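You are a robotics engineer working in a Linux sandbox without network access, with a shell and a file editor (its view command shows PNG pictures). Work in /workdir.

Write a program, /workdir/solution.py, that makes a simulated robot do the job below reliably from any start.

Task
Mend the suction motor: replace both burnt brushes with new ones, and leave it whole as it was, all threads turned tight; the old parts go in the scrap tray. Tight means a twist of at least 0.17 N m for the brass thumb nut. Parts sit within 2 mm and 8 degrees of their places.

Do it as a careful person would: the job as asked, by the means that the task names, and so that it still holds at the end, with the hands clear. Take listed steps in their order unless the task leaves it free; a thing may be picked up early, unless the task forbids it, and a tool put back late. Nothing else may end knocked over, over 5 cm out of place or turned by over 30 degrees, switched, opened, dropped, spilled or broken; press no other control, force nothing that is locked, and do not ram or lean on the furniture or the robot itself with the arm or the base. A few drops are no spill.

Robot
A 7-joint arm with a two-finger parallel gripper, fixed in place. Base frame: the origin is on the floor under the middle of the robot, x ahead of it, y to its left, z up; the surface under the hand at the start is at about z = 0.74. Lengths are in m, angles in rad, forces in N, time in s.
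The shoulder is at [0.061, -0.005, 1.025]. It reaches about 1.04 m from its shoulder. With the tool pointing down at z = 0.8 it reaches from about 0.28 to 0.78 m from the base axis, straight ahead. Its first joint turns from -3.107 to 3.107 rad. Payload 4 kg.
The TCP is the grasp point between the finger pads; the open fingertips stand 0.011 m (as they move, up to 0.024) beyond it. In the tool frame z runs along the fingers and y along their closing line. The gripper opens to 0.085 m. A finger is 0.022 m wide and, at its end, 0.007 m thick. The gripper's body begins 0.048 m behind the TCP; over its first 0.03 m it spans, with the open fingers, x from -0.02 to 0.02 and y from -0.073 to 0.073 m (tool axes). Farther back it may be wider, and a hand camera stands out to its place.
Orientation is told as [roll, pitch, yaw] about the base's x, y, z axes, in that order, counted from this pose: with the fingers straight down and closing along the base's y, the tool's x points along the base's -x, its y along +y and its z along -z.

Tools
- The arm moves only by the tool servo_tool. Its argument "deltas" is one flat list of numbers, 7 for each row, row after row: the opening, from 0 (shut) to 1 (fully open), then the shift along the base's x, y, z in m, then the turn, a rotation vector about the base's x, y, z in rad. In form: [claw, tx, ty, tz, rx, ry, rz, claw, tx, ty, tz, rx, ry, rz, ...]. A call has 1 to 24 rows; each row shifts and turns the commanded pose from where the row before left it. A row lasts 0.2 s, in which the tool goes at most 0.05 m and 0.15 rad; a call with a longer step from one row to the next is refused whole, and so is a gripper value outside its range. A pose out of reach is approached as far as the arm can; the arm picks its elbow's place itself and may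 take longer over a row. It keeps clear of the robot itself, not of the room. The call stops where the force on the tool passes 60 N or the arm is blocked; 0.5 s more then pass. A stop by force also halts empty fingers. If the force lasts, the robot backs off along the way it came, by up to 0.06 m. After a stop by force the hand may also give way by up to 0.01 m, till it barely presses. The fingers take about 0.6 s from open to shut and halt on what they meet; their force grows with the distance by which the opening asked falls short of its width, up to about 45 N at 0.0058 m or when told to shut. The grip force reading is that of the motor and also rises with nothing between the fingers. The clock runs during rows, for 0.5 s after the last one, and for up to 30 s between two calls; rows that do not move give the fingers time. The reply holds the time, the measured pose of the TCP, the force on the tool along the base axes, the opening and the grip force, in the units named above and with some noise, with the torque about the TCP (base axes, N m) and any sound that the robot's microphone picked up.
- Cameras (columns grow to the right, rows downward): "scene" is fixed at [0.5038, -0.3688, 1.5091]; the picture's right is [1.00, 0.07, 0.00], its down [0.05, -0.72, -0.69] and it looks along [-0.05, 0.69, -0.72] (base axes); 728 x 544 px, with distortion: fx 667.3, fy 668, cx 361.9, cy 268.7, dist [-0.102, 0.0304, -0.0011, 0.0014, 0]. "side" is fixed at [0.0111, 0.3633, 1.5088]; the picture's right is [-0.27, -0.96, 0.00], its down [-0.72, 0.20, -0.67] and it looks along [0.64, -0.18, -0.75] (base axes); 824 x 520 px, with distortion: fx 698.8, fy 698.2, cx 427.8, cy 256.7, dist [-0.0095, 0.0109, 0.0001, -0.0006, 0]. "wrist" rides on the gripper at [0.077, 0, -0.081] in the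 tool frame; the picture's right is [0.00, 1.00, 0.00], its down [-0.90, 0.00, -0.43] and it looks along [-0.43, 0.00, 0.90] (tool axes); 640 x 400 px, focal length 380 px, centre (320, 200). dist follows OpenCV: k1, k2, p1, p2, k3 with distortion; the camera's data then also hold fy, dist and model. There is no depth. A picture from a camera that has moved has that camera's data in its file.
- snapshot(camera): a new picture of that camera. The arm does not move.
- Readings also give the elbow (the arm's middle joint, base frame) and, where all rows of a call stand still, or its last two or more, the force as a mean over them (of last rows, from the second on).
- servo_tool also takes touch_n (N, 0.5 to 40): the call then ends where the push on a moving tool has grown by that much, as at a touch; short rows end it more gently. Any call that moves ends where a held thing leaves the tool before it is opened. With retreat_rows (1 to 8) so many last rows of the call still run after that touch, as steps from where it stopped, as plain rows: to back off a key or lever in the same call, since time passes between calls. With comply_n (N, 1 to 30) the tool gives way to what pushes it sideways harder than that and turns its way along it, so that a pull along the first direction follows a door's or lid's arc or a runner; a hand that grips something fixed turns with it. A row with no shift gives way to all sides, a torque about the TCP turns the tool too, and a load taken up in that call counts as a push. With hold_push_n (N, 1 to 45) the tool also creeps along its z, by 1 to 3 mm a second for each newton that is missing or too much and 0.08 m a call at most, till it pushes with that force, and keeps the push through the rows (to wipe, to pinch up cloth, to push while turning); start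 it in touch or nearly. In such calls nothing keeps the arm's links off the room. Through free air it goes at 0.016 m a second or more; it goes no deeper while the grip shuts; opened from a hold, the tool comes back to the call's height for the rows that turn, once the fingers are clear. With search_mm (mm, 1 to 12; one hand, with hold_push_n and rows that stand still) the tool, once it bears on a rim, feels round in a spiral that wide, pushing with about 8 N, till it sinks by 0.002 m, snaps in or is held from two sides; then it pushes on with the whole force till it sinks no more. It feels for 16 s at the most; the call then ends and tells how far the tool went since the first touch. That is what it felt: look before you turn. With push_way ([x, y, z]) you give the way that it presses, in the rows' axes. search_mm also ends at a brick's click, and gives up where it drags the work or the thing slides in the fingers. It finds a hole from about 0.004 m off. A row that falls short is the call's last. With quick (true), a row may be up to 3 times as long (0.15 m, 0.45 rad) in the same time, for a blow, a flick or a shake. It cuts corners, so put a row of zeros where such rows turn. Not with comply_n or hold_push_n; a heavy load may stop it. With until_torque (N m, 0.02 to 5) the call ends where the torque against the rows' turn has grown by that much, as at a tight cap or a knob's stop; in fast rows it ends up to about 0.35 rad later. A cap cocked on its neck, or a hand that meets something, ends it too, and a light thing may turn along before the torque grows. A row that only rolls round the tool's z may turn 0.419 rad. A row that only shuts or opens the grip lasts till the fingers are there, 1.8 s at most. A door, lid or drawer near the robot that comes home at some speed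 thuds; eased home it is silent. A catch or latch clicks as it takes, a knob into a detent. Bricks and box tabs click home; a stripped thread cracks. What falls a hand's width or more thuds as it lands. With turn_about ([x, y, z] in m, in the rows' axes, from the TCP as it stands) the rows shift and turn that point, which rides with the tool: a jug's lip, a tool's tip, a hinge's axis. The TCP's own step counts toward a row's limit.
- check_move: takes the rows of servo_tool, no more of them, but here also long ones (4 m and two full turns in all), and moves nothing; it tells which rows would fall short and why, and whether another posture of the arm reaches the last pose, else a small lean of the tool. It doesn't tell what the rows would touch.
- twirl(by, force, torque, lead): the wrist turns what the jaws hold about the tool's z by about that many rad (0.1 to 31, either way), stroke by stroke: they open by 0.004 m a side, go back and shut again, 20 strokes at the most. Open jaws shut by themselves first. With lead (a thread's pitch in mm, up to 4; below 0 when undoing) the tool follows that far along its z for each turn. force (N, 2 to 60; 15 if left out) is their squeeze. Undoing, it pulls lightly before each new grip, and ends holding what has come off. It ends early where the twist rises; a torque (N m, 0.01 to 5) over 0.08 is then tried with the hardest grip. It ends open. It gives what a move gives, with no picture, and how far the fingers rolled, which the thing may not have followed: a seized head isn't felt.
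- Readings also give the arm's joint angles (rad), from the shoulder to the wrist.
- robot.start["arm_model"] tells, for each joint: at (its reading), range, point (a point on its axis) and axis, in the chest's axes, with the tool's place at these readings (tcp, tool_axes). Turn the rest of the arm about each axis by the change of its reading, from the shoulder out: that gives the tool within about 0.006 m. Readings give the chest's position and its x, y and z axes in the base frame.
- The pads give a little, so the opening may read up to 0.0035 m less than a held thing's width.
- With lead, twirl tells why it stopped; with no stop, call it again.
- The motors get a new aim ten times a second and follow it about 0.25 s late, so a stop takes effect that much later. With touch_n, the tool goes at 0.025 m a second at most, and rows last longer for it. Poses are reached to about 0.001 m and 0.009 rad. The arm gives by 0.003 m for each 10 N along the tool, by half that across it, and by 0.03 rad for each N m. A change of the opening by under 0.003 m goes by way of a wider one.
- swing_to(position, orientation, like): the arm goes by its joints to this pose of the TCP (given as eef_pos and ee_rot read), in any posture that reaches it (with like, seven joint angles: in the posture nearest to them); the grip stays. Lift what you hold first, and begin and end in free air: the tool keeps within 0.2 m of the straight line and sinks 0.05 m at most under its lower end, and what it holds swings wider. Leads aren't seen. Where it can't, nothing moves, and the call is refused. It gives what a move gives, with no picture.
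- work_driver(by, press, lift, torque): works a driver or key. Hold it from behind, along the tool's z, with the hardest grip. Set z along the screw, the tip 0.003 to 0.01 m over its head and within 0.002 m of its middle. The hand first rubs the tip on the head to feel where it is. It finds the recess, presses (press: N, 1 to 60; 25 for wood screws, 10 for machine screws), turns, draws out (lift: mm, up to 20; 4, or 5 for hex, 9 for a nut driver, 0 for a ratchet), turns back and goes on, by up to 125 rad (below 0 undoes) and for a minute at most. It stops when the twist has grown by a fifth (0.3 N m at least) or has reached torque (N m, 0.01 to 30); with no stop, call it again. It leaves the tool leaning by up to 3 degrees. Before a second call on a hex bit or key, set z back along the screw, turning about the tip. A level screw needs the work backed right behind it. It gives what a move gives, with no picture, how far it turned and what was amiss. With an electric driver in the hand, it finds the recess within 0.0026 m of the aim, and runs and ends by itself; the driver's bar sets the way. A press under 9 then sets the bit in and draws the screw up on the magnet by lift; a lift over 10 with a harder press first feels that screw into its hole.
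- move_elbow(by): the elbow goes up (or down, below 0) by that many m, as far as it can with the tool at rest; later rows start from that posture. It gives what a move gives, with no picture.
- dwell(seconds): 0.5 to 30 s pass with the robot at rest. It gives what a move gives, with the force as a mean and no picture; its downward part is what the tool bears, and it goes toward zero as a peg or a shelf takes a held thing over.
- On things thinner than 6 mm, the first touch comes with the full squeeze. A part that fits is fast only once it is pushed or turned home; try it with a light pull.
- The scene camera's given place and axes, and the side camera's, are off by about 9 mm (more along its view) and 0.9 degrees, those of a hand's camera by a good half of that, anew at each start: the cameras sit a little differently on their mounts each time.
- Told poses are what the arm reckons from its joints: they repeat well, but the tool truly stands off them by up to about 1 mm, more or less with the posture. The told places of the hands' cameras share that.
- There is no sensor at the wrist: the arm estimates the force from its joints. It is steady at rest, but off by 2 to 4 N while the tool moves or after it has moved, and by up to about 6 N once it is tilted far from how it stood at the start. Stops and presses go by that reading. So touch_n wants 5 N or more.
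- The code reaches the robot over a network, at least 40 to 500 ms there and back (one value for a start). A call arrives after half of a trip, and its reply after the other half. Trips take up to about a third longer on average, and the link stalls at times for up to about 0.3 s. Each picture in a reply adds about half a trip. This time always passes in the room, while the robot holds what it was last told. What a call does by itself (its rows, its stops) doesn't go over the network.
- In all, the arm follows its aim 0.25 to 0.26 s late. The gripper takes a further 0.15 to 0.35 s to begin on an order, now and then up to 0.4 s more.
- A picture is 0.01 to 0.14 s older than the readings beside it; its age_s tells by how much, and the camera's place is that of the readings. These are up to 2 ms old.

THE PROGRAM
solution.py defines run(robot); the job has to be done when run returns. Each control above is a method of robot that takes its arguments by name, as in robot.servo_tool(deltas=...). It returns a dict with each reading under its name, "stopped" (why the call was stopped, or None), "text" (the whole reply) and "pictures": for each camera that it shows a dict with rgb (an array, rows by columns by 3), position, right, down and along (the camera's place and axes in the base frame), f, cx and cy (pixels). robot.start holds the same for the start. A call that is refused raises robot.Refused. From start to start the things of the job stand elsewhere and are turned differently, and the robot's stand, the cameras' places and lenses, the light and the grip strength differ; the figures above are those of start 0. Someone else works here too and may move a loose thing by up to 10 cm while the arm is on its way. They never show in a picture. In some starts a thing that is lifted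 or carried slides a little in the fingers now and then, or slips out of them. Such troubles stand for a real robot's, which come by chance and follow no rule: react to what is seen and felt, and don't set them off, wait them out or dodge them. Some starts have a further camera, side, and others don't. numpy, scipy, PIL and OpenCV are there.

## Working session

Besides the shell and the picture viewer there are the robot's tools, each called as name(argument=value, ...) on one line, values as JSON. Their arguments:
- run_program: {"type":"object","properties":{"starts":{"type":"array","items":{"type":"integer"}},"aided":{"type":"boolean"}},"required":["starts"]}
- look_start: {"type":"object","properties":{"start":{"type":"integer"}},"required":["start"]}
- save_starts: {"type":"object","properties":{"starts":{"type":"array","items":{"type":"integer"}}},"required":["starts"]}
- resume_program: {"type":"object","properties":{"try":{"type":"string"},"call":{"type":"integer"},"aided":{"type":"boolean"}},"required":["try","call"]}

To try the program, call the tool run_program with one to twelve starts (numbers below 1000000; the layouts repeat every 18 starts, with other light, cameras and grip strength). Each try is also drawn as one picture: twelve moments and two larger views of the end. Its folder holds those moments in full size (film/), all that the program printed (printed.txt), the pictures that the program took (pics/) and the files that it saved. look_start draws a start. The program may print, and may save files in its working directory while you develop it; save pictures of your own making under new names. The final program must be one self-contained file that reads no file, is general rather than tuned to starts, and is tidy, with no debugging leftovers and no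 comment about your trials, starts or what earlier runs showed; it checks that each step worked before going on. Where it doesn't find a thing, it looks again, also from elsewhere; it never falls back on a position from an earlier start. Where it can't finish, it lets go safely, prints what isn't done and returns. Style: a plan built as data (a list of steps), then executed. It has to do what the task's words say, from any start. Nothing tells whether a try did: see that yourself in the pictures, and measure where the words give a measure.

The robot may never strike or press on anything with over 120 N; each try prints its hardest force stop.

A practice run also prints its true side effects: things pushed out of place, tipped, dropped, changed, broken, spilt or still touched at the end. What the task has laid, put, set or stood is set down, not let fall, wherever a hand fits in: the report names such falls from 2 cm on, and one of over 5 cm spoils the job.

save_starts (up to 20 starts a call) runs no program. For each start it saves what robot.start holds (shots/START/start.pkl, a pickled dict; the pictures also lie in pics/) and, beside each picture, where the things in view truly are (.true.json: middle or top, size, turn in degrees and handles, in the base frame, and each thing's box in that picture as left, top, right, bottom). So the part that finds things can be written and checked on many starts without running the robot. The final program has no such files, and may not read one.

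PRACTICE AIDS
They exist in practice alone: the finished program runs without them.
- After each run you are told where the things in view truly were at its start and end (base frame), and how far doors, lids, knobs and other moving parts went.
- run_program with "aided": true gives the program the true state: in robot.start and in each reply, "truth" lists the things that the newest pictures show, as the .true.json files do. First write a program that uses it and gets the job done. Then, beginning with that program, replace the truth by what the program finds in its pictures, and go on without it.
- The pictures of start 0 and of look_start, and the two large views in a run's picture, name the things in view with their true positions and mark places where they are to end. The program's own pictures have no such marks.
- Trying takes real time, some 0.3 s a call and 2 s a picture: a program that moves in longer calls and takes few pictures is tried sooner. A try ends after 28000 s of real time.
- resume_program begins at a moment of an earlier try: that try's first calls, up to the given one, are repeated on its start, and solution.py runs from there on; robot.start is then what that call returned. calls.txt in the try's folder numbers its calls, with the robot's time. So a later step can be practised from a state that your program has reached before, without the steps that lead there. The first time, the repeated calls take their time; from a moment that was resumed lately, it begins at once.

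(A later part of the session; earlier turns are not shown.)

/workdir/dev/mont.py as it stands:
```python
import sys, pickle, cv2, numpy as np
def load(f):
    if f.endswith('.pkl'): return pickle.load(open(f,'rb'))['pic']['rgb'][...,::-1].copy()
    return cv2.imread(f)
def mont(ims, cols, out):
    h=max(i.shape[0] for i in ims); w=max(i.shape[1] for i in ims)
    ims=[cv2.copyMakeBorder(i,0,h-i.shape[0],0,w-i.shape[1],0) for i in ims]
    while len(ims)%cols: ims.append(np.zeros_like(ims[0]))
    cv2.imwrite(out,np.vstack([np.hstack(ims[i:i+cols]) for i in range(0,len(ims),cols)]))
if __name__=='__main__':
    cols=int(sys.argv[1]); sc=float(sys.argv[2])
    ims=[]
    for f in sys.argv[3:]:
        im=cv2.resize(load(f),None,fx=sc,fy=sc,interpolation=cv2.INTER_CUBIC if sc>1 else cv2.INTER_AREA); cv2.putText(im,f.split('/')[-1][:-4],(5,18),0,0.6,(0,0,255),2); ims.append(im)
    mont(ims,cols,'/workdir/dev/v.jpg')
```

```bash
cd /workdir; cat src/c1_picture.py src/c2_fit.py src/c3_calibrate.py
```

```text
# ------------------------------------------------------------------------------- pictures

MAT_TINT = np.array([-0.47, -0.32])


class Picture:
    """A picture with its camera: pose has the axes right, down and along."""

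    def __init__(self, data, tool=None, width=None):
        self.rgb = np.asarray(data["rgb"], np.float32)
        self.focal = np.array([data["f"], data.get("fy", data["f"])])
        self.centre = np.array([data["cx"], data["cy"]]) - 0.5
        self.distortion = data.get("dist")
        axes = np.column_stack([data["right"], data["down"], data["along"]])
        self.pose = shift(*data["position"]) @ turn(*Rotation.from_matrix(axes).as_rotvec())
        self.tool, self.width = tool, width

    def pixels(self, points, pose=None):
        """Where points of the base frame show. Those behind the camera land far outside."""
        local = carry_points(inv(self.pose if pose is None else pose), points)
        flat = np.clip(local[..., :2] / np.maximum(local[..., 2:], 1e-6), -2, 2)
        if self.distortion is not None:
            k1, k2, p1, p2, k3 = self.distortion
            x, y = flat[..., 0], flat[..., 1]
            r2 = np.minimum(x * x + y * y, 1.0)
            gain = 1 + r2 * (k1 + r2 * (k2 + r2 * k3))
            flat = np.stack([x * gain + 2 * p1 * x * y + p2 * (r2 + 2 * x * x),
                             y * gain + 2 * p2 * x * y + p1 * (r2 + 2 * y * y)], -1)
        return flat * self.focal + self.centre

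    def point_at(self, pixel, height):
        """The point at this height that a pixel of the hand camera shows."""
        ray = self.pose[:3, :3] @ np.r_[(pixel - self.centre) / self.focal, 1.0]
        return self.pose[:3, 3] + ray * (height - self.pose[2, 3]) / ray[2]

    def inside(self, pixels, margin=0):
        size = np.array(self.rgb.shape[1::-1])
        return np.all((pixels >= margin) & (pixels <= size - 1 - margin), -1)

    def shows(self, colour, points):
        """For each point, whether it is in the picture and has this colour there."""
        pixels = self.pixels(points)
        seen = self.inside(pixels)
        index = np.rint(pixels * seen[..., None]).astype(int)
        return self.colours[colour][index[..., 1], index[..., 0]] & seen

    @cached_property
    def colours(self):
        """A mask for each colour of the job. The bench's green mat sets the white balance."""
        smooth = cv2.GaussianBlur(self.rgb, (0, 0), 0.8) + 6
        tint = np.log(smooth[..., [0, 2]] / smooth[..., 1:2])
        green = (tint[..., 0] < -0.25) & (tint[..., 1] < -0.12) & (smooth[..., 1] > 45)
        light = smooth.max(-1) / 140
        if green.mean() > 0.03:
            tint -= np.clip(np.median(tint[green], 0) - MAT_TINT, -0.2, 0.2)
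            light *= 140 / np.median(smooth[green][:, 1])
        red, blue = tint[..., 0], tint[..., 1]
        masks = {
            "mat": (red < -0.2) & (blue < -0.1) & (blue > -0.6) & (light > 0.2),
            "wood": (red > 0.05) & (red < 0.5) & (blue < -0.17) & (blue > -0.75) & (light > 0.5),
            "brass": (red > -0.1) & (red < 0.65) & (red - blue > 0.5),
            "yellow": (red > -0.08) & (red < 0.45) & (blue < -0.6) & (light > 0.5),
            "blue": (blue > 0.12) & (blue - red > 0.55),
            "red": (red > 0.35) & (blue > -0.3),
            "pale": (abs(red) < 0.2) & (abs(blue) < 0.2) & (light > 0.5),
        }
        masks["dark"] = (light < 0.65) & (red > -0.2) & ~masks["blue"] & (blue > -0.6)
        return masks


def square(half_x, half_y, z, count=7):
    side = np.linspace(-1, 1, count)
    points = np.vstack([grid(side, [-1, 1], [0]), grid([-1, 1], side[1:-1], [0])])
    return points * [half_x, half_y, 0] + [0, 0, z]


def on_leaflet(xs, ups):
    return carry_points(turn(x=-LEAFLET_LEAN), grid(xs, [0], ups))


# Patterns for the big things: (weight, colour, points in the thing's frame).
MOTOR_PATTERN = [
    (2.0, "wood", square(0.069, 0.074, 0.009) + [0, 0.005, 0]),
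    (1.0, "mat", square(0.084, 0.089, 0.005) + [0, 0.005, 0]),
    (-1.0, "wood", grid([-0.02, 0.02], [-0.02, 0.02], [0.02, 0.05])),
    (-1.0, "mat", grid([-0.02, 0.02], [-0.02, 0.02], [0.02, 0.06])),
    (0.5, "pale", grid([-0.012, 0.012], [-0.012, 0.012], [0.137])),
    (0.3, "pale", grid([0.04, 0.05, 0.06], [0.05, 0.06], [0.035])),
    (0.7, "yellow", grid([-0.005, 0.005], [-0.051, -0.041, 0.041, 0.051], [0.14])),
]
TRAY_PATTERN = [
    (1.0, "yellow", square(0.051, 0.046, 0.027)),
    (0.5, "yellow", square(0.03, 0.025, 0.02, 3)),
    (-1.0, "yellow", square(0.061, 0.056, 0.028)),
    (0.5, "mat", square(0.07, 0.065, 0.014)),
]
LEAFLET_PATTERN = [
    (1.0, "pale", on_leaflet(span(0.2, 0.02), [0.004, 0.013])),
    (1.0, "mat", grid(span(0.2, 0.02), [-0.012, -0.004], [0])),
    (0.5, "pale", on_leaflet([-0.205, 0.205], [0.02, 0.05])),
    (-0.5, "pale", on_leaflet([-0.22, 0.22], [0.005, 0.02])),
]


def match_pattern(pattern, pictures, places, yaws):
    """The level pose at which the pictures agree best with the pattern, and how well, up to 1."""
    scores = np.zeros((len(yaws), len(places)))
    for (row, yaw), (weight, colour, points) in product(enumerate(yaws), pattern):
        spread = places[:, None] + carry_points(turn(z=yaw), points)
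        scores[row] += weight * np.mean([p.shows(colour, spread).mean(1) for p in pictures], 0)
    row, column = np.unravel_index(scores.argmax(), scores.shape)
    return level(places[column], yaws[row]), scores.max() / sum(max(w, 0) for w, _, _ in pattern)


def match_near(pattern, pictures, pose, distance, angle, steps=8):
    places = pose[:3, 3] + grid(span(distance, distance / steps), span(distance, distance / steps), [0])
    return match_pattern(pattern, pictures, places, yaw_of(pose) + span(angle, angle / steps))


def spot_motor(pictures, shoulder):
    """Roughly where the motor stands, or None."""
    places = grid(shoulder[0] + span(0.8, 0.016), shoulder[1] + span(0.8, 0.016), [BENCH_Z])
    places = places[abs(norm(places[:, :2] - shoulder[:2], axis=1) - 0.53) < 0.27]
    rim = places[:, None] + MOTOR_PATTERN[0][2]
    guesses = []
    for picture in pictures:
        likely = places[picture.shows("wood", rim).mean(1) > 0.12]
        if len(likely):
            pose, _ = match_pattern(MOTOR_PATTERN, [picture], likely, np.arange(24) * np.pi / 12)
            guesses.append(match_near(MOTOR_PATTERN, [picture], pose, 0.016, 0.2, 5))
    pose, score = max(guesses, key=lambda guess: guess[1], default=(None, 0))
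    return pose if score > 0.5 else None


# --------------------------------------------------------------------------- edge fitting
# A body is a pair (list of prisms, pose). A view is (picture, camera pose, list of bodies).

def hidden(points, eye, bodies):
    covered = np.zeros(len(points), bool)
    for prisms, pose in bodies:
        local, local_eye = carry_points(inv(pose), points), carry_points(inv(pose), eye)
        for prism in prisms:
            covered |= prism.hides(local, local_eye)
    return covered


def visible_edges(view, body):
    picture, camera, bodies = view
    prisms, pose = body
    eye = carry_points(inv(pose), camera[:3, 3])
    edges = np.vstack([np.zeros((0, 6))] + [p.edges(eye, 5 * norm(eye - p.middle) / picture.focal[0])
                                            for p in prisms if p.traced])
    points = carry_points(pose, edges[:, :3])
    return edges[picture.inside(picture.pixels(points, camera), 5)
                 & ~hidden(points, camera[:3, 3], bodies)]


def nearest_edges(picture, pixels, normals, spread):
    """How far along each normal the picture has an edge, and how much to trust it."""
    steps = np.arange(-np.ceil(2.5 * spread) - 2, np.ceil(2.5 * spread) + 2.1, 0.5)
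    tangents = normals[:, ::-1] * [1, -1]
    line = pixels[:, None] + steps[:, None] * normals[:, None]
    profile = np.mean([cv2.remap(picture.rgb, (line + k * tangents[:, None]).astype(np.float32), None,
                                 cv2.INTER_CUBIC, borderMode=cv2.BORDER_REPLICATE)
                       for k in (-2, -1, 0, 1, 2)], 0)
    slope = norm(profile[:, 2:] - profile[:, :-2], axis=2)
    left, peak, right = slope[:, :-2], slope[:, 1:-1], slope[:, 2:]
    is_peak = (peak > left) & (peak >= right)
    offsets = steps[2:-2] + 0.25 * (right - left) / np.where(is_peak, 2 * peak - left - right, np.inf)
    contrast = peak / (5 + 0.12 * profile[:, 2:-2].mean(2))
    trust = is_peak * contrast ** 2 / (1 + contrast ** 2) * np.exp(-0.5 * (offsets / spread) ** 2)
    total = trust.sum(1) + 1e-9
    return (trust * offsets).sum(1) / total, np.minimum(total, 1)


def fit_edges(views_of, prior, spreads=(3, 2, 1.5, 1, 0.8, 0.8)):
    """Finds the numbers x for which the bodies of views_of(x) lie on the pictures' edges.

    prior holds the expected size of each number, and spreads the search distances in pixels.
    Also returns, for each body of each view, the share of its edges that were found.
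    """
    prior = np.array(prior, float)
    x = np.zeros(len(prior))
    for stage, spread in enumerate(spreads):
        views = views_of(x * prior)
        if stage % 3 == 0:
            edges = [[visible_edges(view, body) for body in view[2]] for view in views]
        varied = [views_of((x + 0.01 * unit) * prior) for unit in np.eye(len(x))]
        matrix, vector, support = np.eye(len(x)), -x, []
        for v, (picture, camera, bodies) in enumerate(views):
            support.append([0.0] * len(bodies))
            for b, (_, pose) in enumerate(bodies):
                points, ways = edges[v][b][:, :3], edges[v][b][:, 3:]
                if len(points) < 6:
                    continue
                pixels = picture.pixels(carry_points(pose, points), camera)
                ahead = picture.pixels(carry_points(pose, points + 0.001 * ways), camera) - pixels
                normals = ahead[:, ::-1] * [1, -1] / (norm(ahead, axis=1, keepdims=True) + 1e-9)
                offsets, trust = nearest_edges(picture, pixels, normals, spread)
                moved = np.array([picture.pixels(carry_points(other[v][2][b][1], points), other[v][1])
                                  for other in varied])
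                jacobian = ((moved - pixels) * normals).sum(2) / 0.01
                weighted = jacobian * trust / (1.5 * spread) ** 2
                matrix, vector = matrix + weighted @ jacobian.T, vector + weighted @ offsets
                support[v][b] = np.mean(trust > 0.3)
        x = x + np.linalg.solve(matrix, vector)
    return x * prior, support


def pivoted(pose, change, height):
    """The pose nudged about the point at this height on its axis."""
    return nudged(pose @ shift(z=height), change) @ shift(z=-height)


def fit_stack(picture, pose, stack, prior, spreads):
    """Fits bodies that are fixed to each other, as one. Returns the pose and the edges' support."""
    def views_of(x):
        moved = pivoted(pose, x, 0.1)
        return [(picture, picture.pose, [(prisms, moved @ seat) for prisms, seat in stack]
                 + finger_bodies(picture.tool, picture.width))]
    change, support = fit_edges(views_of, prior, spreads)
    return pivoted(pose, change, 0.1), np.mean(support[0][:len(stack)])


def calibrate(pictures, motor, stack):
    """Finds the hand camera's true mount and the motor's pose from pictures taken all round it.

    Each picture is fitted alone, which gives a first mount; then all are fitted together with
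    the finger pads. Returns the mount, the motor's pose and the edges' support.
    """
    marks = grid([-0.05, 0.05], [-0.05, 0.05], [0.03, 0.13])
    seen = []
    for picture in pictures:
        picture.pose = picture.tool @ CAMERA_MOUNT
        guess, _ = match_near(MOTOR_PATTERN, [picture], motor, 0.03, 0.1, 10)
        pose, _ = max((fit_stack(picture, guess @ shift(z=rise), stack, [0.005] * 3 + [0.012, 0.012, 0.04],
                                 (6, 5, 4, 3, 2, 1.5, 1, 1)) for rise in (-0.006, 0, 0.006)),
                      key=lambda fit: fit[1])
        seen.append(carry_points(inv(picture.pose) @ pose, marks))

    def misses(x):
        camera, places = nudged(CAMERA_MOUNT, x[:6]), carry_points(motor @ level(x[6:9], x[9]), marks)
        gaps = [carry_points(p.tool @ camera, points) - places for p, points in zip(pictures, seen)]
        return np.r_[np.ravel(gaps) / 0.001, x[:6] / 0.01, x[8] / 0.0005]
    first = least_squares(misses, np.zeros(10), loss="soft_l1").x
    mount, motor = nudged(CAMERA_MOUNT, first[:6]), motor @ level(first[6:9], first[9])

    def views_of(x):
        views, stands = [], motor @ level(x[6:9], x[9])
        for picture, slack in zip(pictures, x[10:].reshape(-1, 6)):
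            tool = nudged(picture.tool, slack)
            views.append((picture, tool @ nudged(mount, x[:6]),
                          [(prisms, stands @ seat) for prisms, seat in stack]
                          + finger_bodies(tool, picture.width, traced=TRACE)))
        return views
    prior = [0.003] * 3 + [0.01] * 3 + [0.003, 0.003, ZP, 0.02] + ([0.0003] * 3 + [0.001] * 3) * len(pictures)
    x, support = fit_edges(views_of, prior, (4, 3, 2, 1.5, 1, 0.8, 0.8))
    return nudged(mount, x[:6]), motor @ level(x[6:9], x[9]), np.mean(support)

TRACE=True; ZP=0.002
```

```bash
cd /workdir; cat src/d_arm.py; cat dev/lib.py dev/e7.py dev/t2.py dev/mock0.py
```

```text
# ------------------------------------------------------------------------------------ arm

FULL_OPENING = 0.085
TIP_DEPTH = 0.024
ROW_SHIFT, ROW_TURN, ROW_ROLL, MOST_ROWS = 0.045, 0.14, 0.41, 24


class Arm:
    """Moves the tool between absolute poses and keeps the latest readings."""

    def __init__(self, robot):
        self.robot = robot
        self.read(robot.start)
        model = robot.start["arm_model"]
        joints = np.array(model["point"])
        self.shoulder = robot.start["chest position"] + np.array([*joints[0, :2], joints[1, 2]])
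        self.reach = norm(joints[3] - joints[1]) + norm(joints[5] - joints[3]) - 0.004
        self.hand_length = norm(joints[5] - model["tcp"])
        self.opening = min(self.width, FULL_OPENING)
        self.aim, self.aim_weight = self.pose.copy(), 1

    def read(self, reply):
        self.reply = reply
        attitude = Rotation.from_euler("xyz", reply["ee_rot"]).as_rotvec()
        self.pose = shift(*reply["eef_pos"]) @ turn(*attitude) @ FINGERS_DOWN
        self.width = reply["grip_width"]
        self.force = np.array(reply.get("mean force", reply["wrist_force"]))
        return reply

    def heard(self, sound):
        return any(line.startswith("heard") and sound in line
                   for line in self.reply["text"].splitlines())

    def bearing(self, point):
        return np.arctan2(point[1] - self.shoulder[1], point[0] - self.shoulder[0])

    def wrist_angle(self, pose):
        """About what the last joint reads at this pose with the elbow up."""
        return wrap(yaw_of(pose @ FINGERS_DOWN) - self.bearing(pose[:3, 3]) - np.pi)

    def pointing_down(self, point, wrist_angle):
        return level(point, self.bearing(point) + np.pi + wrist_angle) @ FINGERS_DOWN

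    def stretch(self, pose):
        """How far the wrist would be beyond its reach."""
        return norm(pose[:3, 3] - self.hand_length * pose[:3, 2] - self.shoulder) - self.reach

    def within_reach(self, pose):
        """The pose, leaning about the fingertips as far as it takes to reach it."""
        tips = carry_points(pose, [0, 0, TIP_DEPTH])
        bearing = self.bearing(tips)
        axis = np.array([np.sin(bearing), -np.cos(bearing), 0.0])
        for _ in range(6):
            pose = turned_about(pose, tips, axis * max(self.stretch(pose), 0) / self.hand_length)
        return pose

    def unfold(self, pose):
        """Swings to the pose with the elbow up."""
        pose = self.within_reach(pose)
        like = [self.bearing(pose[:3, 3]), 0.5, 0.0, 1.3, 0.0, 1.3, self.wrist_angle(pose)]
        attitude = Rotation.from_matrix((pose @ FINGERS_DOWN)[:3, :3]).as_euler("xyz")
        self.read(self.robot.swing_to(position=pose[:3, 3].tolist(), orientation=attitude.tolist(),
                                      like=[float(q) for q in like]))
        self.forget_aim()

    def forget_aim(self):
        self.aim, self.aim_weight = self.pose.copy(), 1

    def way_to(self, goal, step):
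        """Poses on a straight line to the goal, turning the way that the last joint allows."""
        here, there = self.aim @ FINGERS_DOWN, self.within_reach(goal) @ FINGERS_DOWN
        joint = self.reply["joint angles"][6]
        yaw = (self.wrist_angle(goal) - joint - wrap(self.wrist_angle(self.aim) - joint)
               + wrap(self.bearing(there[:3, 3]) - self.bearing(here[:3, 3])))
        short = wrap(yaw_of(there) - yaw_of(here))
        yaw = short if abs(short) < 0.2 else yaw + wrap(short - yaw)
        lean = lean_of(there) - lean_of(here)
        way = there[:3, 3] - here[:3, 3]
        count = int(max(norm(way) / step, np.hypot(yaw, 1.2 * norm(lean)) / ROW_TURN)) + 1
        while True:
            poses = [self.within_reach(shift(*here[:3, 3] + s * way) @ turn(*lean_of(here) + s * lean)
                                       @ turn(z=yaw_of(here) + s * yaw) @ FINGERS_DOWN)
                     for s in np.arange(1, count + 1) / count]
            if all(norm(rotvec_of(b @ inv(a))) < ROW_TURN + 0.005
                   and norm(b[:3, 3] - a[:3, 3]) < ROW_SHIFT + 0.004
                   for a, b in zip([self.aim] + poses, poses)):
                return poses
            count += 1

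    def follow(self, poses, **options):
        """Runs through the poses, a row each. Returns why it stopped early, or None."""
        for first in range(0, len(poses), MOST_ROWS):
            rows = []
            for pose in poses[first:first + MOST_ROWS]:
                rows += [self.opening / FULL_OPENING, *pose[:3, 3] - self.aim[:3, 3],
                         *rotvec_of(pose @ inv(self.aim))]
                self.aim = pose
            stopped = self.read(self.robot.servo_tool(deltas=[float(x) for x in rows],
                                                      **options))["stopped"]
            if stopped or "out of reach" in self.reply["text"]:
                self.forget_aim()
                if stopped and "left the tool" in stopped:
                    raise Dropped("the part slipped out of the fingers")
                return stopped or "out of reach"
        return None

    def move(self, goal, step=ROW_SHIFT):
        """Goes through free air, and learns from where it ends what the motors aim at."""
        stopped = self.follow(self.way_to(goal, step))
        if stopped:
            raise Trouble(f"the arm was stopped on its way: {stopped}")
        self.aim_weight = min(self.aim_weight + 1, 5)
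        miss = inv(self.aim) @ self.pose
        self.aim = nudged(self.aim, np.r_[miss[:3, 3], rotvec_of(miss)] / self.aim_weight)

    def feel(self, goal, newtons):
        """Goes slowly toward the goal. Tells whether something resisted on the way."""
        return self.follow(self.way_to(goal, ROW_SHIFT), touch_n=newtons) is not None

    def roll(self, angle, advance=0.0, **options):
        """Turns about the tool's axis, clockwise from above, and advances along it."""
        count = int(abs(angle) / ROW_ROLL) + 1
        return self.follow([self.aim @ shift(z=advance * s) @ turn(z=angle * s)
                            for s in np.arange(1, count + 1) / count], **options)

    def set_fingers(self, opening):
        if abs(opening - self.opening) > 1e-4:
            self.opening = min(opening, FULL_OPENING)
            self.follow([self.aim])

    def twirl(self, **options):
        self.read(self.robot.twirl(**options))
        self.opening = self.width
        self.forget_aim()
        return self.reply["stopped"] or ""


import sys, pickle, glob, time, json
sys.path.insert(0,'/workdir/dev')
from mont import mont
for f in sorted(glob.glob('/workdir/src/*.py')): exec(compile(open(f).read(),f,'exec'))
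def draw(view, box=None, sc=3, cols=((0,0,255),(255,0,255),(0,255,255),(255,255,0),(0,255,0))):
    pic,cam,bodies=view; im=pic.rgb[...,::-1].astype(np.uint8)
    x0,y0,x1,y1=box or (0,0,im.shape[1],im.shape[0])
    im=cv2.resize(im[y0:y1,x0:x1],None,fx=sc,fy=sc,interpolation=cv2.INTER_CUBIC)
    im=(255*(im/255.)**0.7).astype(np.uint8)
    for i,b in enumerate(bodies):
        e=visible_edges(view,b)
        for q in (pic.pixels(carry_points(b[1],e[:,:3]),cam)+0.5-[x0,y0])*sc-0.5:
            cv2.circle(im,(int(q[0]*16),int(q[1]*16)),16 if sc>1.5 else 8,cols[i%len(cols)],-1,cv2.LINE_AA,4)
    return im
def old(f):
    d=pickle.load(open(f'/workdir/runs/{f}.pkl','rb')); T=shift(*d['p']); T[:3,:3]=d['R']; return Picture(d['pic'],T,d['w'])
def survey_pics(d): return [Picture(s['pic'],s['tool'],s['w']) for s in pickle.load(open(d+'/survey.pkl','rb'))]
np.set_printoptions(precision=2,suppress=True,linewidth=170)
import pickle
def run(robot):
    a=Arm(robot); shots=[]; log=[]
    def snap():
        o=robot.snapshot(camera='wrist'); shots.append(dict(pic=o['pictures']['wrist'],tool=a.pose,w=a.width,q=a.reply['joint angles'])); return Picture(o['pictures']['wrist'],a.pose,a.width)
    def mv(g):
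        a.move(g); g=a.within_reach(g); log.append(np.r_[(a.pose-g)[:3,3]*1000,rotvec_of(a.pose@inv(g))*1000])
    M,_,_=spot_motor([Picture(p) for p in robot.start['pictures'].values()],a.shoulder)
    a.unfold(a.pointing_down(M[:3,3]+0.31*UP,0)@shift(x=0.02))
    M,sc=match_pattern(MOTOR_PATTERN,[p:=snap()],M[:3,3]+grid(span(.05,.006),span(.05,.006),[0]),np.arange(24)*np.pi/24)
    M,sc=match_near(MOTOR_PATTERN,[p],M,.008,.12)
    for half,hs in ((0,(0.3,0.2)),(np.pi,(0.2,0.3))):
        for h in hs:
            mv(M@turn(z=half)@shift(z=h)@FINGERS_DOWN@shift(x=0.04 if h>.25 else 0.005)); snap()
    pickle.dump(shots,open('survey.pkl','wb')); np.save('log.npy',log)
exec(open('/workdir/dev/lib.py').read())
STACK=[(BOARD,shift()),(MOTOR,shift()),(BRACKET.prisms,shift(z=.111)),(NUT.prisms,shift(0,.046,.116)),(NUT.prisms,shift(0,-.046,.116)),(FAN.prisms,shift(z=.131))]
ims=[]
for d in sorted(glob.glob('runs/012*')):
    s=d.split('start')[1]; st=pickle.load(open(f'shots/{s}/start.pkl','rb')); P=survey_pics(d)
    M=spot_motor([Picture(p) for p in st['pictures'].values()],np.array([.06,0,1.025]))
    M,sc=match_pattern(MOTOR_PATTERN,P[:1],M[:3,3]+grid(span(.05,.006),span(.05,.006),[0]),np.arange(48)*np.pi/24)
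    M,sc=match_near(MOTOR_PATTERN,P[:1],M,.008,.12)
    TRACE=False; ZP=0.0001; t=time.time(); mt,M,sup=calibrate(P,M,STACK); e=inv(CAMERA_MOUNT)@mt
    print(s,f'{sc:.2f} {sup:.2f} {time.time()-t:.0f}s',M[:3,3]*1000,np.degrees(yaw_of(M)).round(2),e[:3,3]*1000,rotvec_of(e)*1000)
    def v(x,Q): return [(p,p.tool@mt,[(b[0],b[1]@np.diag([1+x[7]/.011,1+x[8]/.007,1+x[9]/.0395,1])) for b in finger_bodies(nudged(p.tool,x[:6]),p.width,True) for b in [(b[0],b[1]@shift(y=x[6]))]]) for p in Q]
    x,su=fit_edges(lambda x:v(x,P),[.002]*3+[1e-5]*3+[.001]*4,(4,3,2,1.5,1,1,.8)); print('    pads',x[[0,1,2,6,7,8,9]]*1000,np.mean(su).round(2),'each',np.std([fit_edges(lambda y:v(x+np.r_[y,np.zeros(7)],[p]),[.001]*3,(1.5,1,.8))[0] for p in P],0)*1000)
    if s in('0',): ims.append(draw((P[1],P[1].tool@mt,[([Prism(p.outline*1000,(p.low*1000,p.high*1000)) for p in BOARD[-3:]],M)]),(220,50,420,270),3))
for s,c in ((1,'scene'),(16,'scene')):
    st=pickle.load(open(f'shots/{s}/start.pkl','rb')); p=Picture(st['pictures'][c])
    class R: start=st
    T=Arm(R).pose; q=p.pixels(T[:3,3]).astype(int); fb=[([Prism(p.outline*1000,(p.low*1000,p.high*1000)) for p in b[0]],b[1]) for b in finger_bodies(T,.085,True)]
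    x,_=fit_edges(lambda x:[(p,nudged(p.pose,x),finger_bodies(T,.085,True)+[(PALM[4:5],T)])],[.01]*6,(8,6,4,3,2,1))
    ims.append(draw((p,nudged(p.pose,x),[(PALM,T)]+fb),(q[0]-150,0,q[0]+150,q[1]+40),2.1))
mont(ims,3,'dev/v.jpg')
import pickle, os
exec(open('solution.py').read())
class R:
    def __init__(s): s.start=pickle.load(open('shots/14/start.pkl','rb')); s.T=Arm(s).pose
    def rep(s): return dict(s.start,eef_pos=s.T[:3,3],ee_rot=Rotation.from_matrix((s.T@FINGERS_DOWN)[:3,:3]).as_euler('xyz'),**{'joint angles':[0]*6+[Arm(s).wrist_angle(s.T)]})
    def swing_to(s,position,orientation,like): s.T=shift(*position)@turn(*Rotation.from_euler('xyz',orientation).as_rotvec())@FINGERS_DOWN; return s.rep()
    def snapshot(s,camera): return dict(pictures={'wrist':s.start['pictures']['side']})
    def servo_tool(s,deltas):
        for r in np.reshape(deltas,(-1,7)):
            assert norm(r[1:4])<.05 and norm(r[4:])<.15
            s.T=shift(*r[1:4])@turned_about(s.T,s.T[:3,3],r[4:])
        print(len(deltas)//7,s.T[:3,3],s.rep()['ee_rot'],s.rep()['joint angles'][6]); return s.rep()
r=R(); os.chdir('/tmp'); run(r)
```

View /workdir/start0/pics/000_scene.png

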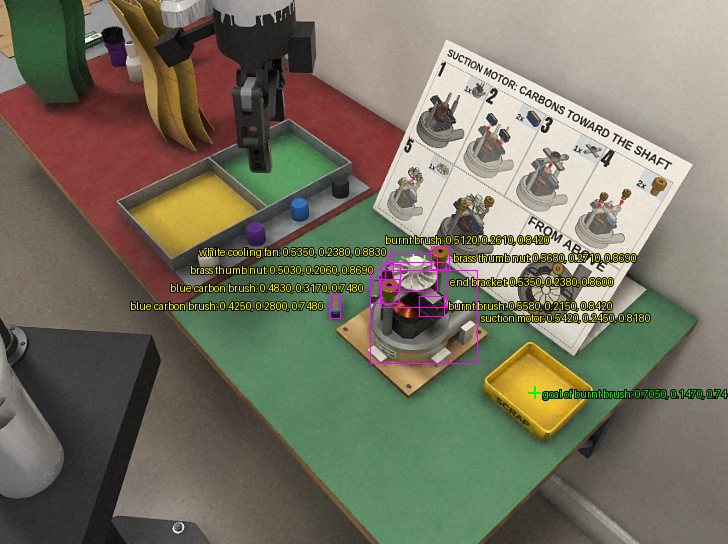

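```bash
cd /workdir; cat dev/mont.py dev/base.py dev/e5.py dev/e6.py; ls runs; ls runs/007_start0 runs/009_start0 | head -120; cat shots/0/pics/*scene.true.json | head -c 3000
```

```text
import sys, pickle, cv2, numpy as np
def load(f):
    if f.endswith('.pkl'): return pickle.load(open(f,'rb'))['pic']['rgb'][...,::-1].copy()
    return cv2.imread(f)
def mont(ims, cols, out):
    h=max(i.shape[0] for i in ims); w=max(i.shape[1] for i in ims)
    ims=[cv2.copyMakeBorder(i,0,h-i.shape[0],0,w-i.shape[1],0) for i in ims]
    while len(ims)%cols: ims.append(np.zeros_like(ims[0]))
    cv2.imwrite(out,np.vstack([np.hstack(ims[i:i+cols]) for i in range(0,len(ims),cols)]))
if __name__=='__main__':
    cols=int(sys.argv[1]); sc=float(sys.argv[2])
    ims=[]
    for f in sys.argv[3:]:
        im=cv2.resize(load(f),None,fx=sc,fy=sc,interpolation=cv2.INTER_CUBIC if sc>1 else cv2.INTER_AREA); cv2.putText(im,f.split('/')[-1][:-4],(5,18),0,0.6,(0,0,255),2); ims.append(im)
    mont(ims,cols,'/workdir/dev/v.jpg')
import numpy as np, cv2, pickle
from scipy.spatial.transform import Rotation as Rot
DOWN = np.diag([-1.0, 1.0, -1.0])
def rz(a): return Rot.from_rotvec([0,0,a]).as_matrix()
def tool(yaw, pitch=0.0, roll=0.0): return Rot.from_euler('xyz',[roll,pitch,yaw]).as_matrix() @ DOWN
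class Arm:
    def __init__(s, robot):
        s.r=robot; s.take(robot.start); s.claw=min(1.0,s.w/0.085); s.n=0; s.cp=s.p.copy(); s.cR=s.R.copy(); s.truth=robot.start.get('truth')
    def take(s, o):
        s.o=o; s.p=np.array(o['eef_pos']); s.R=Rot.from_euler('xyz',o['ee_rot']).as_matrix()@DOWN
        s.w=o['grip_width']; s.F=np.array(o['wrist_force'])
        if o.get('truth'): s.truth=o['truth']
        return o
    def rows(s, rows, **k):
        return s.take(s.r.servo_tool(deltas=[float(x) for r in rows for x in r], **k))
    def go(s, p, R=None, claw=None, step=0.04, turn=0.13, **k):
        if claw is not None: s.claw=claw
        R = s.cR if R is None else R
        d=np.array(p)-s.cp; w=Rot.from_matrix(R@s.cR.T).as_rotvec(); p0=s.cp; s.cp=np.array(p); s.cR=R
        n=int(max(1,np.ceil(np.linalg.norm(d)/step),np.ceil(np.linalg.norm(w)/turn)))
        rows=[[s.claw,*(d/n),*(w/n)]]*n
        while rows:
            o=s.rows(rows[:24],**k); rows=rows[24:]
            if o['stopped']: s.cp=s.p.copy(); s.n=1; break
        if not o['stopped'] and not k:
            s.n+=1; s.cp=s.cp+(s.p-s.cp)/min(s.n,6); s.cR=Rot.from_rotvec(Rot.from_matrix(s.R@s.cR.T).as_rotvec()/6).as_matrix()@s.cR
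        return o
    def grip(s, width, n=1):
        s.claw=width/0.085
        return s.rows([[s.claw,0,0,0,0,0,0]]*n)
    def snap(s, name, cam='wrist'):
        o=s.r.snapshot(camera=cam); pic=o['pictures'][cam]
        pickle.dump(dict(pic=pic,p=s.p,R=s.R,w=s.w,truth=o.get('truth')),open(f'{name}.pkl','wb'))
        return pic
    def say(s, tag): print('##',tag, s.o['text'].replace('\n',' | '))
def thing(T,name): 
    T=T['things'] if isinstance(T,dict) else T
    return [t for t in T if t['name']==name]
def view_pose(target, yaw, pitch, dist):
    R=tool(yaw,pitch); along=R@np.array([-0.43,0,0.903]); cam=np.array(target)-dist*along
    return cam-R@np.array([0.077,0,-0.081]), R
def wrap(a): return (a+np.pi)%(2*np.pi)-np.pi
def swing(a,p,yaw):
    q1=np.arctan2(p[1],p[0]-0.06); a.cp=np.array(p); a.cR=tool(yaw)
    return a.take(a.r.swing_to(position=[float(x) for x in p],orientation=[0,0,float(wrap(yaw))],like=[float(q1),0.5,0,1.4,0,1.3,float(wrap(np.pi+yaw-q1))]))
def brief(a,tag):
    o=a.o; skip=('t:','eef_pos','ee_rot','wrist_force','ft_torque','grip_width','finger_force','joint angles','elbow','joints allow','chest','mean force')
    extra=[l for l in o['text'].split('\n') if not l.startswith(skip)]
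    print(tag,o['t'],o['eef_pos'],o['ee_rot'],'F',o['wrist_force'],'T',o['ft_torque'],'w',o['grip_width'],o['finger_force'],[e[:60] for e in extra] or '')
def fine(a,p,R,n=3):
    for i in range(n):
        a.go(p,R)
        if np.linalg.norm(a.p-p)<0.0003: break
def run(robot):
    a=Arm(robot); T0=a.truth
    c=np.array([0.5353,0.2384,0]); yaw=np.radians(-45); z=np.array([0,0,1.])
    u=np.array([np.cos(yaw),np.sin(yaw),0]); v=np.cross(z,u); R=tool(yaw)
    def tr(name): print('    ',name,[(t['centre'],t['yaw'],t['tilt']) for t in thing(a.truth,name)])
    def roll(by,dz=0):
        k=int(np.ceil(abs(by)/0.41)); a.rows([[a.claw,0,0,dz/k,0,0,by/k]]*k); a.cp=a.cp+dz*z; a.cR=rz(by)@a.cR
    def over(q,h=0.95,R=R,**k):
        if a.cp[2]<h-0.002: a.go([*a.cp[:2],h])
        a.go([q[0],q[1],h],R,**k)
    def put(q,h,w,name):
        over(q); a.go(q+(h+0.004)*z); a.go(q+(h-0.003)*z,touch_n=5); brief(a,'put '+name); a.grip(w+0.012); a.go(a.cp+0.035*z); a.snap(name+'_table')
    def get(q,h,w,name):
        over(q,claw=(w+0.012)/0.085); a.go(q+h*z); a.grip(0); brief(a,'get '+name); over(q); a.snap(name+'_held2')
    P=dict(fan=c-0.13*v+0.10*u,n0=c-0.13*v+0.03*u,n1=c-0.13*v-0.02*u,br=c-0.21*v+0.05*u)
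    swing(a,c+0.96*z,yaw); a.snap('a0'); a.grip(0.03); a.go(c+0.93*z); a.snap('a1')
    a.go(c+0.9085*z); a.grip(0); a.go(c+0.95*z); brief(a,'fan up'); a.snap('fan_held'); put(P['fan'],0.7777,0.018,'fan')
    for i,sg in enumerate((-1,1)):
        n=c+sg*0.046*v
        over(n,claw=0.033/0.085); a.snap(f'n{i}_over'); roll(-4.9); a.go(n+0.895*z)
        for k in range(11):
            if k: a.grip(0.032); roll(-4.9)
            a.grip(0.0); roll(4.9,0.0008)
            if k>6:
                brief(a,'turn'); p=a.cp.copy(); o=a.go(p+0.008*z,touch_n=8); brief(a,'pull')
                if not o['stopped']: break
                a.go(p)
        else: return
        a.go(n+0.95*z); a.snap(f'n{i}_held'); put(P[f'n{i}'],0.779,0.023,f'n{i}')
    over(c,claw=0.036/0.085); a.snap('br_over'); a.go(c+0.92*z); a.snap('br_over2'); a.go(c+0.8825*z); a.snap('br_at'); a.grip(0); brief(a,'br grip'); a.snap('br_grip')
    o=a.go(c+0.925*z,touch_n=14); brief(a,'br up'); assert not o['stopped']; a.snap('br_held'); put(P['br'],0.7715,0.024,'br'); tr('end bracket')
    over(c,claw=1); a.snap('open0'); a.go(c+0.92*z); a.snap('open1')
    scrap=np.array(thing(T0,'scrap')[0]['top'])*[1,1,0]
    for i,sg in enumerate((-1,1)):
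        b=c+sg*0.0333*u
        over(b,0.93,claw=0.026/0.085); a.go(b+0.89*z); a.snap(f'old{i}_over'); a.go(b+0.8665*z,touch_n=6); brief(a,'old at'); a.grip(0); brief(a,'old grip'); a.snap(f'old{i}_grip')
        o=a.go(b+0.885*z,touch_n=14); brief(a,'old up'); assert not o['stopped']; a.snap(f'old{i}_held')
        put(scrap+sg*0.018*v,0.7765,0.010,f'old{i}'); tr('burnt brush')
    over(c,claw=1); a.snap('bare0'); a.go(c+0.92*z); a.snap('bare1')
    a.go(c+0.97*z)
    for i,(dy,pt,d) in enumerate(((0,0.44,0.18),(0,-0.7,0.2),(0.8,-0.7,0.2),(1.5,-0.75,0.2))):
        p,Q=view_pose(c+0.85*z,yaw+dy,pt,d); a.go(p+0.05*z,Q); a.go(p,Q); a.snap(f'bare_s{i}'); a.go(p+0.05*z)
    swing(a,c+0.98*z,yaw)
def run(robot):
    a=Arm(robot); T0=a.truth
    c=np.array([0.5353,0.2384,0]); yaw=np.radians(-45); z=np.array([0,0,1.])
    u=np.array([np.cos(yaw),np.sin(yaw),0]); v=np.cross(z,u); R=tool(yaw)
    def tr(name): print('    ',name,[(t['centre'],t['yaw'],t['tilt']) for t in thing(a.truth,name)])
    def roll(by,dz=0):
        k=int(np.ceil(abs(by)/0.41)); a.rows([[a.claw,0,0,dz/k,0,0,by/k]]*k); a.cp=a.cp+dz*z; a.cR=rz(by)@a.cR
    def over(q,h=0.95,R=R,**k):
        if a.cp[2]<h-0.002: a.go([*a.cp[:2],h])
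        a.go([q[0],q[1],h],R,**k)
    def put(q,h,w,name):
        over(q); a.go(q+(h+0.004)*z); a.go(q+(h-0.003)*z,touch_n=5); brief(a,'put '+name); a.grip(w+0.012); a.go(a.cp+0.035*z); a.snap(name+'_table')
    def get(q,h,w,name):
        over(q,claw=(w+0.012)/0.085); a.go(q+h*z); a.grip(0); brief(a,'get '+name); over(q); a.snap(name+'_held2')
    P=dict(fan=c-0.13*v+0.10*u,n0=c-0.13*v+0.03*u,n1=c-0.13*v-0.02*u,br=c-0.21*v+0.05*u)
    def scan(q,top,seat,offs,name):
        out=[]
        for du,dv in offs:
            p=q+0.001*(du*u+dv*v); a.go(p+(top+0.002)*z); e=(a.p-q)*1000
            o=a.go(p+seat*z,touch_n=6); out.append(f"({e@u:.1f},{e@v:.1f}):{(a.p[2]-seat)*1000:.1f}{'s' if o['stopped'] else ''}{'H' if 'heard' in o['text'] else ''}"); a.go(p+(top+0.002)*z)
        print(name,' '.join(out))
    c=c+np.array([0.0002,0.0001,0])
    for i,(q,by,sg) in enumerate((((0.425,0.28,0),-85,-1),((0.483,0.317,0),-92,1))):
        q=np.array(q); Q=tool(np.radians(by))
        over(q,R=Q,claw=0.03/0.085); a.go(q+0.82*z); a.snap(f'new{i}_over'); o=a.go(q+0.7715*z,touch_n=8); a.grip(0); brief(a,'new grip'); a.go(q+0.8*z); a.snap(f'new{i}_up')
        b=c+sg*0.0316*u
        over(b,0.94); a.snap(f'new{i}_held'); a.go(b+0.885*z); a.snap(f'new{i}_held2'); tr('blue carbon brush')
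        if i==5: scan(b,0.872,0.8665,[(0,-2),(0,-1.3),(0,-.7),(0,0),(0,.7),(0,1.3),(0,2),(-2,0),(-1.3,0),(-.7,0),(.7,0),(1.3,0)],'brush')
        a.go(b+0.876*z); a.go(b+0.8625*z,touch_n=12); brief(a,'new in')
        if a.p[2]>0.8675: a.rows([[0]*7]*2,hold_push_n=8,search_mm=3); a.say('search'); a.cp=a.p.copy()
        a.snap(f'new{i}_in'); assert a.p[2]<0.8675
        a.grip(0.026); a.go(b+0.92*z); a.snap(f'new{i}_done'); tr('blue carbon brush')
    get(P['br'],0.7718,0.027,'br'); over(c,0.94); a.go(c+0.925*z); a.snap('br_held3'); tr('end bracket')
    scan(c,0.919,0.913,[(0,-3),(0,-2),(0,-1),(0,1),(0,2),(0,3)],'bracket')
    a.go(c+0.922*z); a.go(c+0.88*z,touch_n=10); brief(a,'br in'); assert a.p[2]<0.8845
    a.snap('br_in'); a.grip(0.038); a.go(c+0.93*z); a.snap('br_done'); tr('end bracket')
    n=c-0.046*v
    get(P['n0'],0.779,0.023,'n0'); over(n); a.go(n+0.925*z); a.snap('n0_held3')
    scan(n,0.911,0.903,[(0,-3),(0,-2),(0,-1),(0,1),(0,2),(0,3)],'nut')
    a.go(n+0.914*z); a.go(n+0.897*z,touch_n=6); brief(a,'nut on'); a.snap('n0_on'); tr('brass thumb nut')
    a.go(a.cp-0.001*z)
    for k in range(6):
        if k: a.grip(0.032); roll(4.9); a.grip(0)
        roll(-4.9,-0.0008); brief(a,'turn')
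    a.snap('n0_turned'); tr('brass thumb nut')
    a.grip(0.032); roll(3.5)
    for k in range(2):
        a.take(robot.twirl(by=15,force=30,torque=0.25,lead=1.0)); brief(a,'twirl'); print(a.o['stopped'],a.o['text'][-300:]); a.snap('n0_tight'); tr('brass thumb nut')
002_start0
003_start0
004_start0
005_start0
006_start0
007_start0
008_start0
009_start0
012_start0
012_start11
012_start14
012_start2
012_start3
012_start4
runs/007_start0:
a0.pkl
a1.pkl
bare0.pkl
bare1.pkl
bare_s0.pkl
bare_s1.pkl
bare_s2.pkl
bare_s3.pkl
br_at.pkl
br_grip.pkl
br_held.pkl
br_over.pkl
br_over2.pkl
br_table.pkl
calls.txt
fan_held.pkl
fan_table.pkl
film
film.png
n0_held.pkl
n0_over.pkl
n0_table.pkl
n1_held.pkl
n1_over.pkl
n1_table.pkl
old0_grip.pkl
old0_held.pkl
old0_over.pkl
old0_table.pkl
old1_grip.pkl
old1_held.pkl
old1_over.pkl
old1_table.pkl
open0.pkl
open1.pkl
pics
printed.txt
solution.py

runs/009_start0:
br_done.pkl
br_held2.pkl
br_held3.pkl
br_in.pkl
calls.txt
film
film.png
n0_held2.pkl
n0_held3.pkl
n0_on.pkl
n0_tight.pkl
n0_turned.pkl
new0_done.pkl
new0_held.pkl
new0_held2.pkl
new0_in.pkl
new0_over.pkl
new0_up.pkl
new1_done.pkl
new1_held.pkl
new1_held2.pkl
new1_in.pkl
new1_over.pkl
new1_up.pkl
pics
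printed.txt
solution.py
{"time_s": 0.0, "things": [{"name": "blue carbon brush", "centre": [0.425, 0.28, 0.748], "size": [0.036, 0.014, 0.016], "yaw": 95.0, "tilt": 0, "foot_top_z": [0.74, 0.756], "box": [330, 294, 340, 318]}, {"name": "blue carbon brush", "centre": [0.483, 0.317, 0.748], "size": [0.036, 0.014, 0.016], "yaw": -92.0, "tilt": 0, "foot_top_z": [0.74, 0.756], "box": [370, 279, 381, 303]}, {"name": "end bracket", "centre": [0.535, 0.238, 0.86], "size": [0.086, 0.111, 0.019], "yaw": -45.0, "tilt": 0, "foot_top_z": [0.851, 0.87], "box": [381, 262, 446, 307]}, {"name": "brass thumb nut", "centre": [0.568, 0.271, 0.869], "size": [0.023, 0.023, 0.027], "yaw": -45.0, "tilt": 0, "foot_top_z": [0.856, 0.883], "box": [431, 246, 449, 269]}, {"name": "brass thumb nut", "centre": [0.503, 0.206, 0.869], "size": [0.023, 0.023, 0.027], "yaw": -45.0, "tilt": 0, "foot_top_z": [0.856, 0.883], "box": [380, 279, 399, 303]}, {"name": "white cooling fan", "centre": [0.535, 0.238, 0.883], "size": [0.058, 0.055, 0.025], "yaw": -45.0, "tilt": 0, "foot_top_z": [0.871, 0.896], "box": [393, 253, 437, 291]}, {"name": "burnt brush", "centre": [0.558, 0.215, 0.842], "size": [0.033, 0.014, 0.016], "yaw": -45.0, "tilt": 0, "foot_top_z": [0.834, 0.85], "box": [419, 296, 444, 316]}, {"name": "burnt brush", "centre": [0.512, 0.261, 0.842], "size": [0.033, 0.014, 0.016], "yaw": 135.0, "tilt": 0, "foot_top_z": [0.834, 0.85], "box": [385, 264, 400, 286]}, {"name": "scrap", "top": [0.705, 0.147, 0.744], "size": [0.104, 0.094], "yaw": -45.0}, {"name": "suction motor", "centre": [0.542, 0.245, 0.818], "size": [0.114, 0.133, 0.138], "yaw": -45.0, "tilt": 0, "foot_top_z": [0.749, 0.887], "box": [370, 270, 477, 363]}]}
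```

```bash
cd /workdir; python3 dev/mont.py 3 0.8 runs/007_start0/{a0,fan_held,fan_table,n0_over,n0_held,n1_table,br_over,br_held,br_table,open0,old0_held,old1_table}.pkl; cp dev/v.jpg dev/v1.jpg;  python3 dev/mont.py 3 0.8 runs/009_start0/{new0_over,new0_up,new0_held,new0_held2,new1_over,new1_held2,new1_done,br_held3,br_done,n0_held3,n0_on,n0_tight}.pkl
```

```text
(no output)
```

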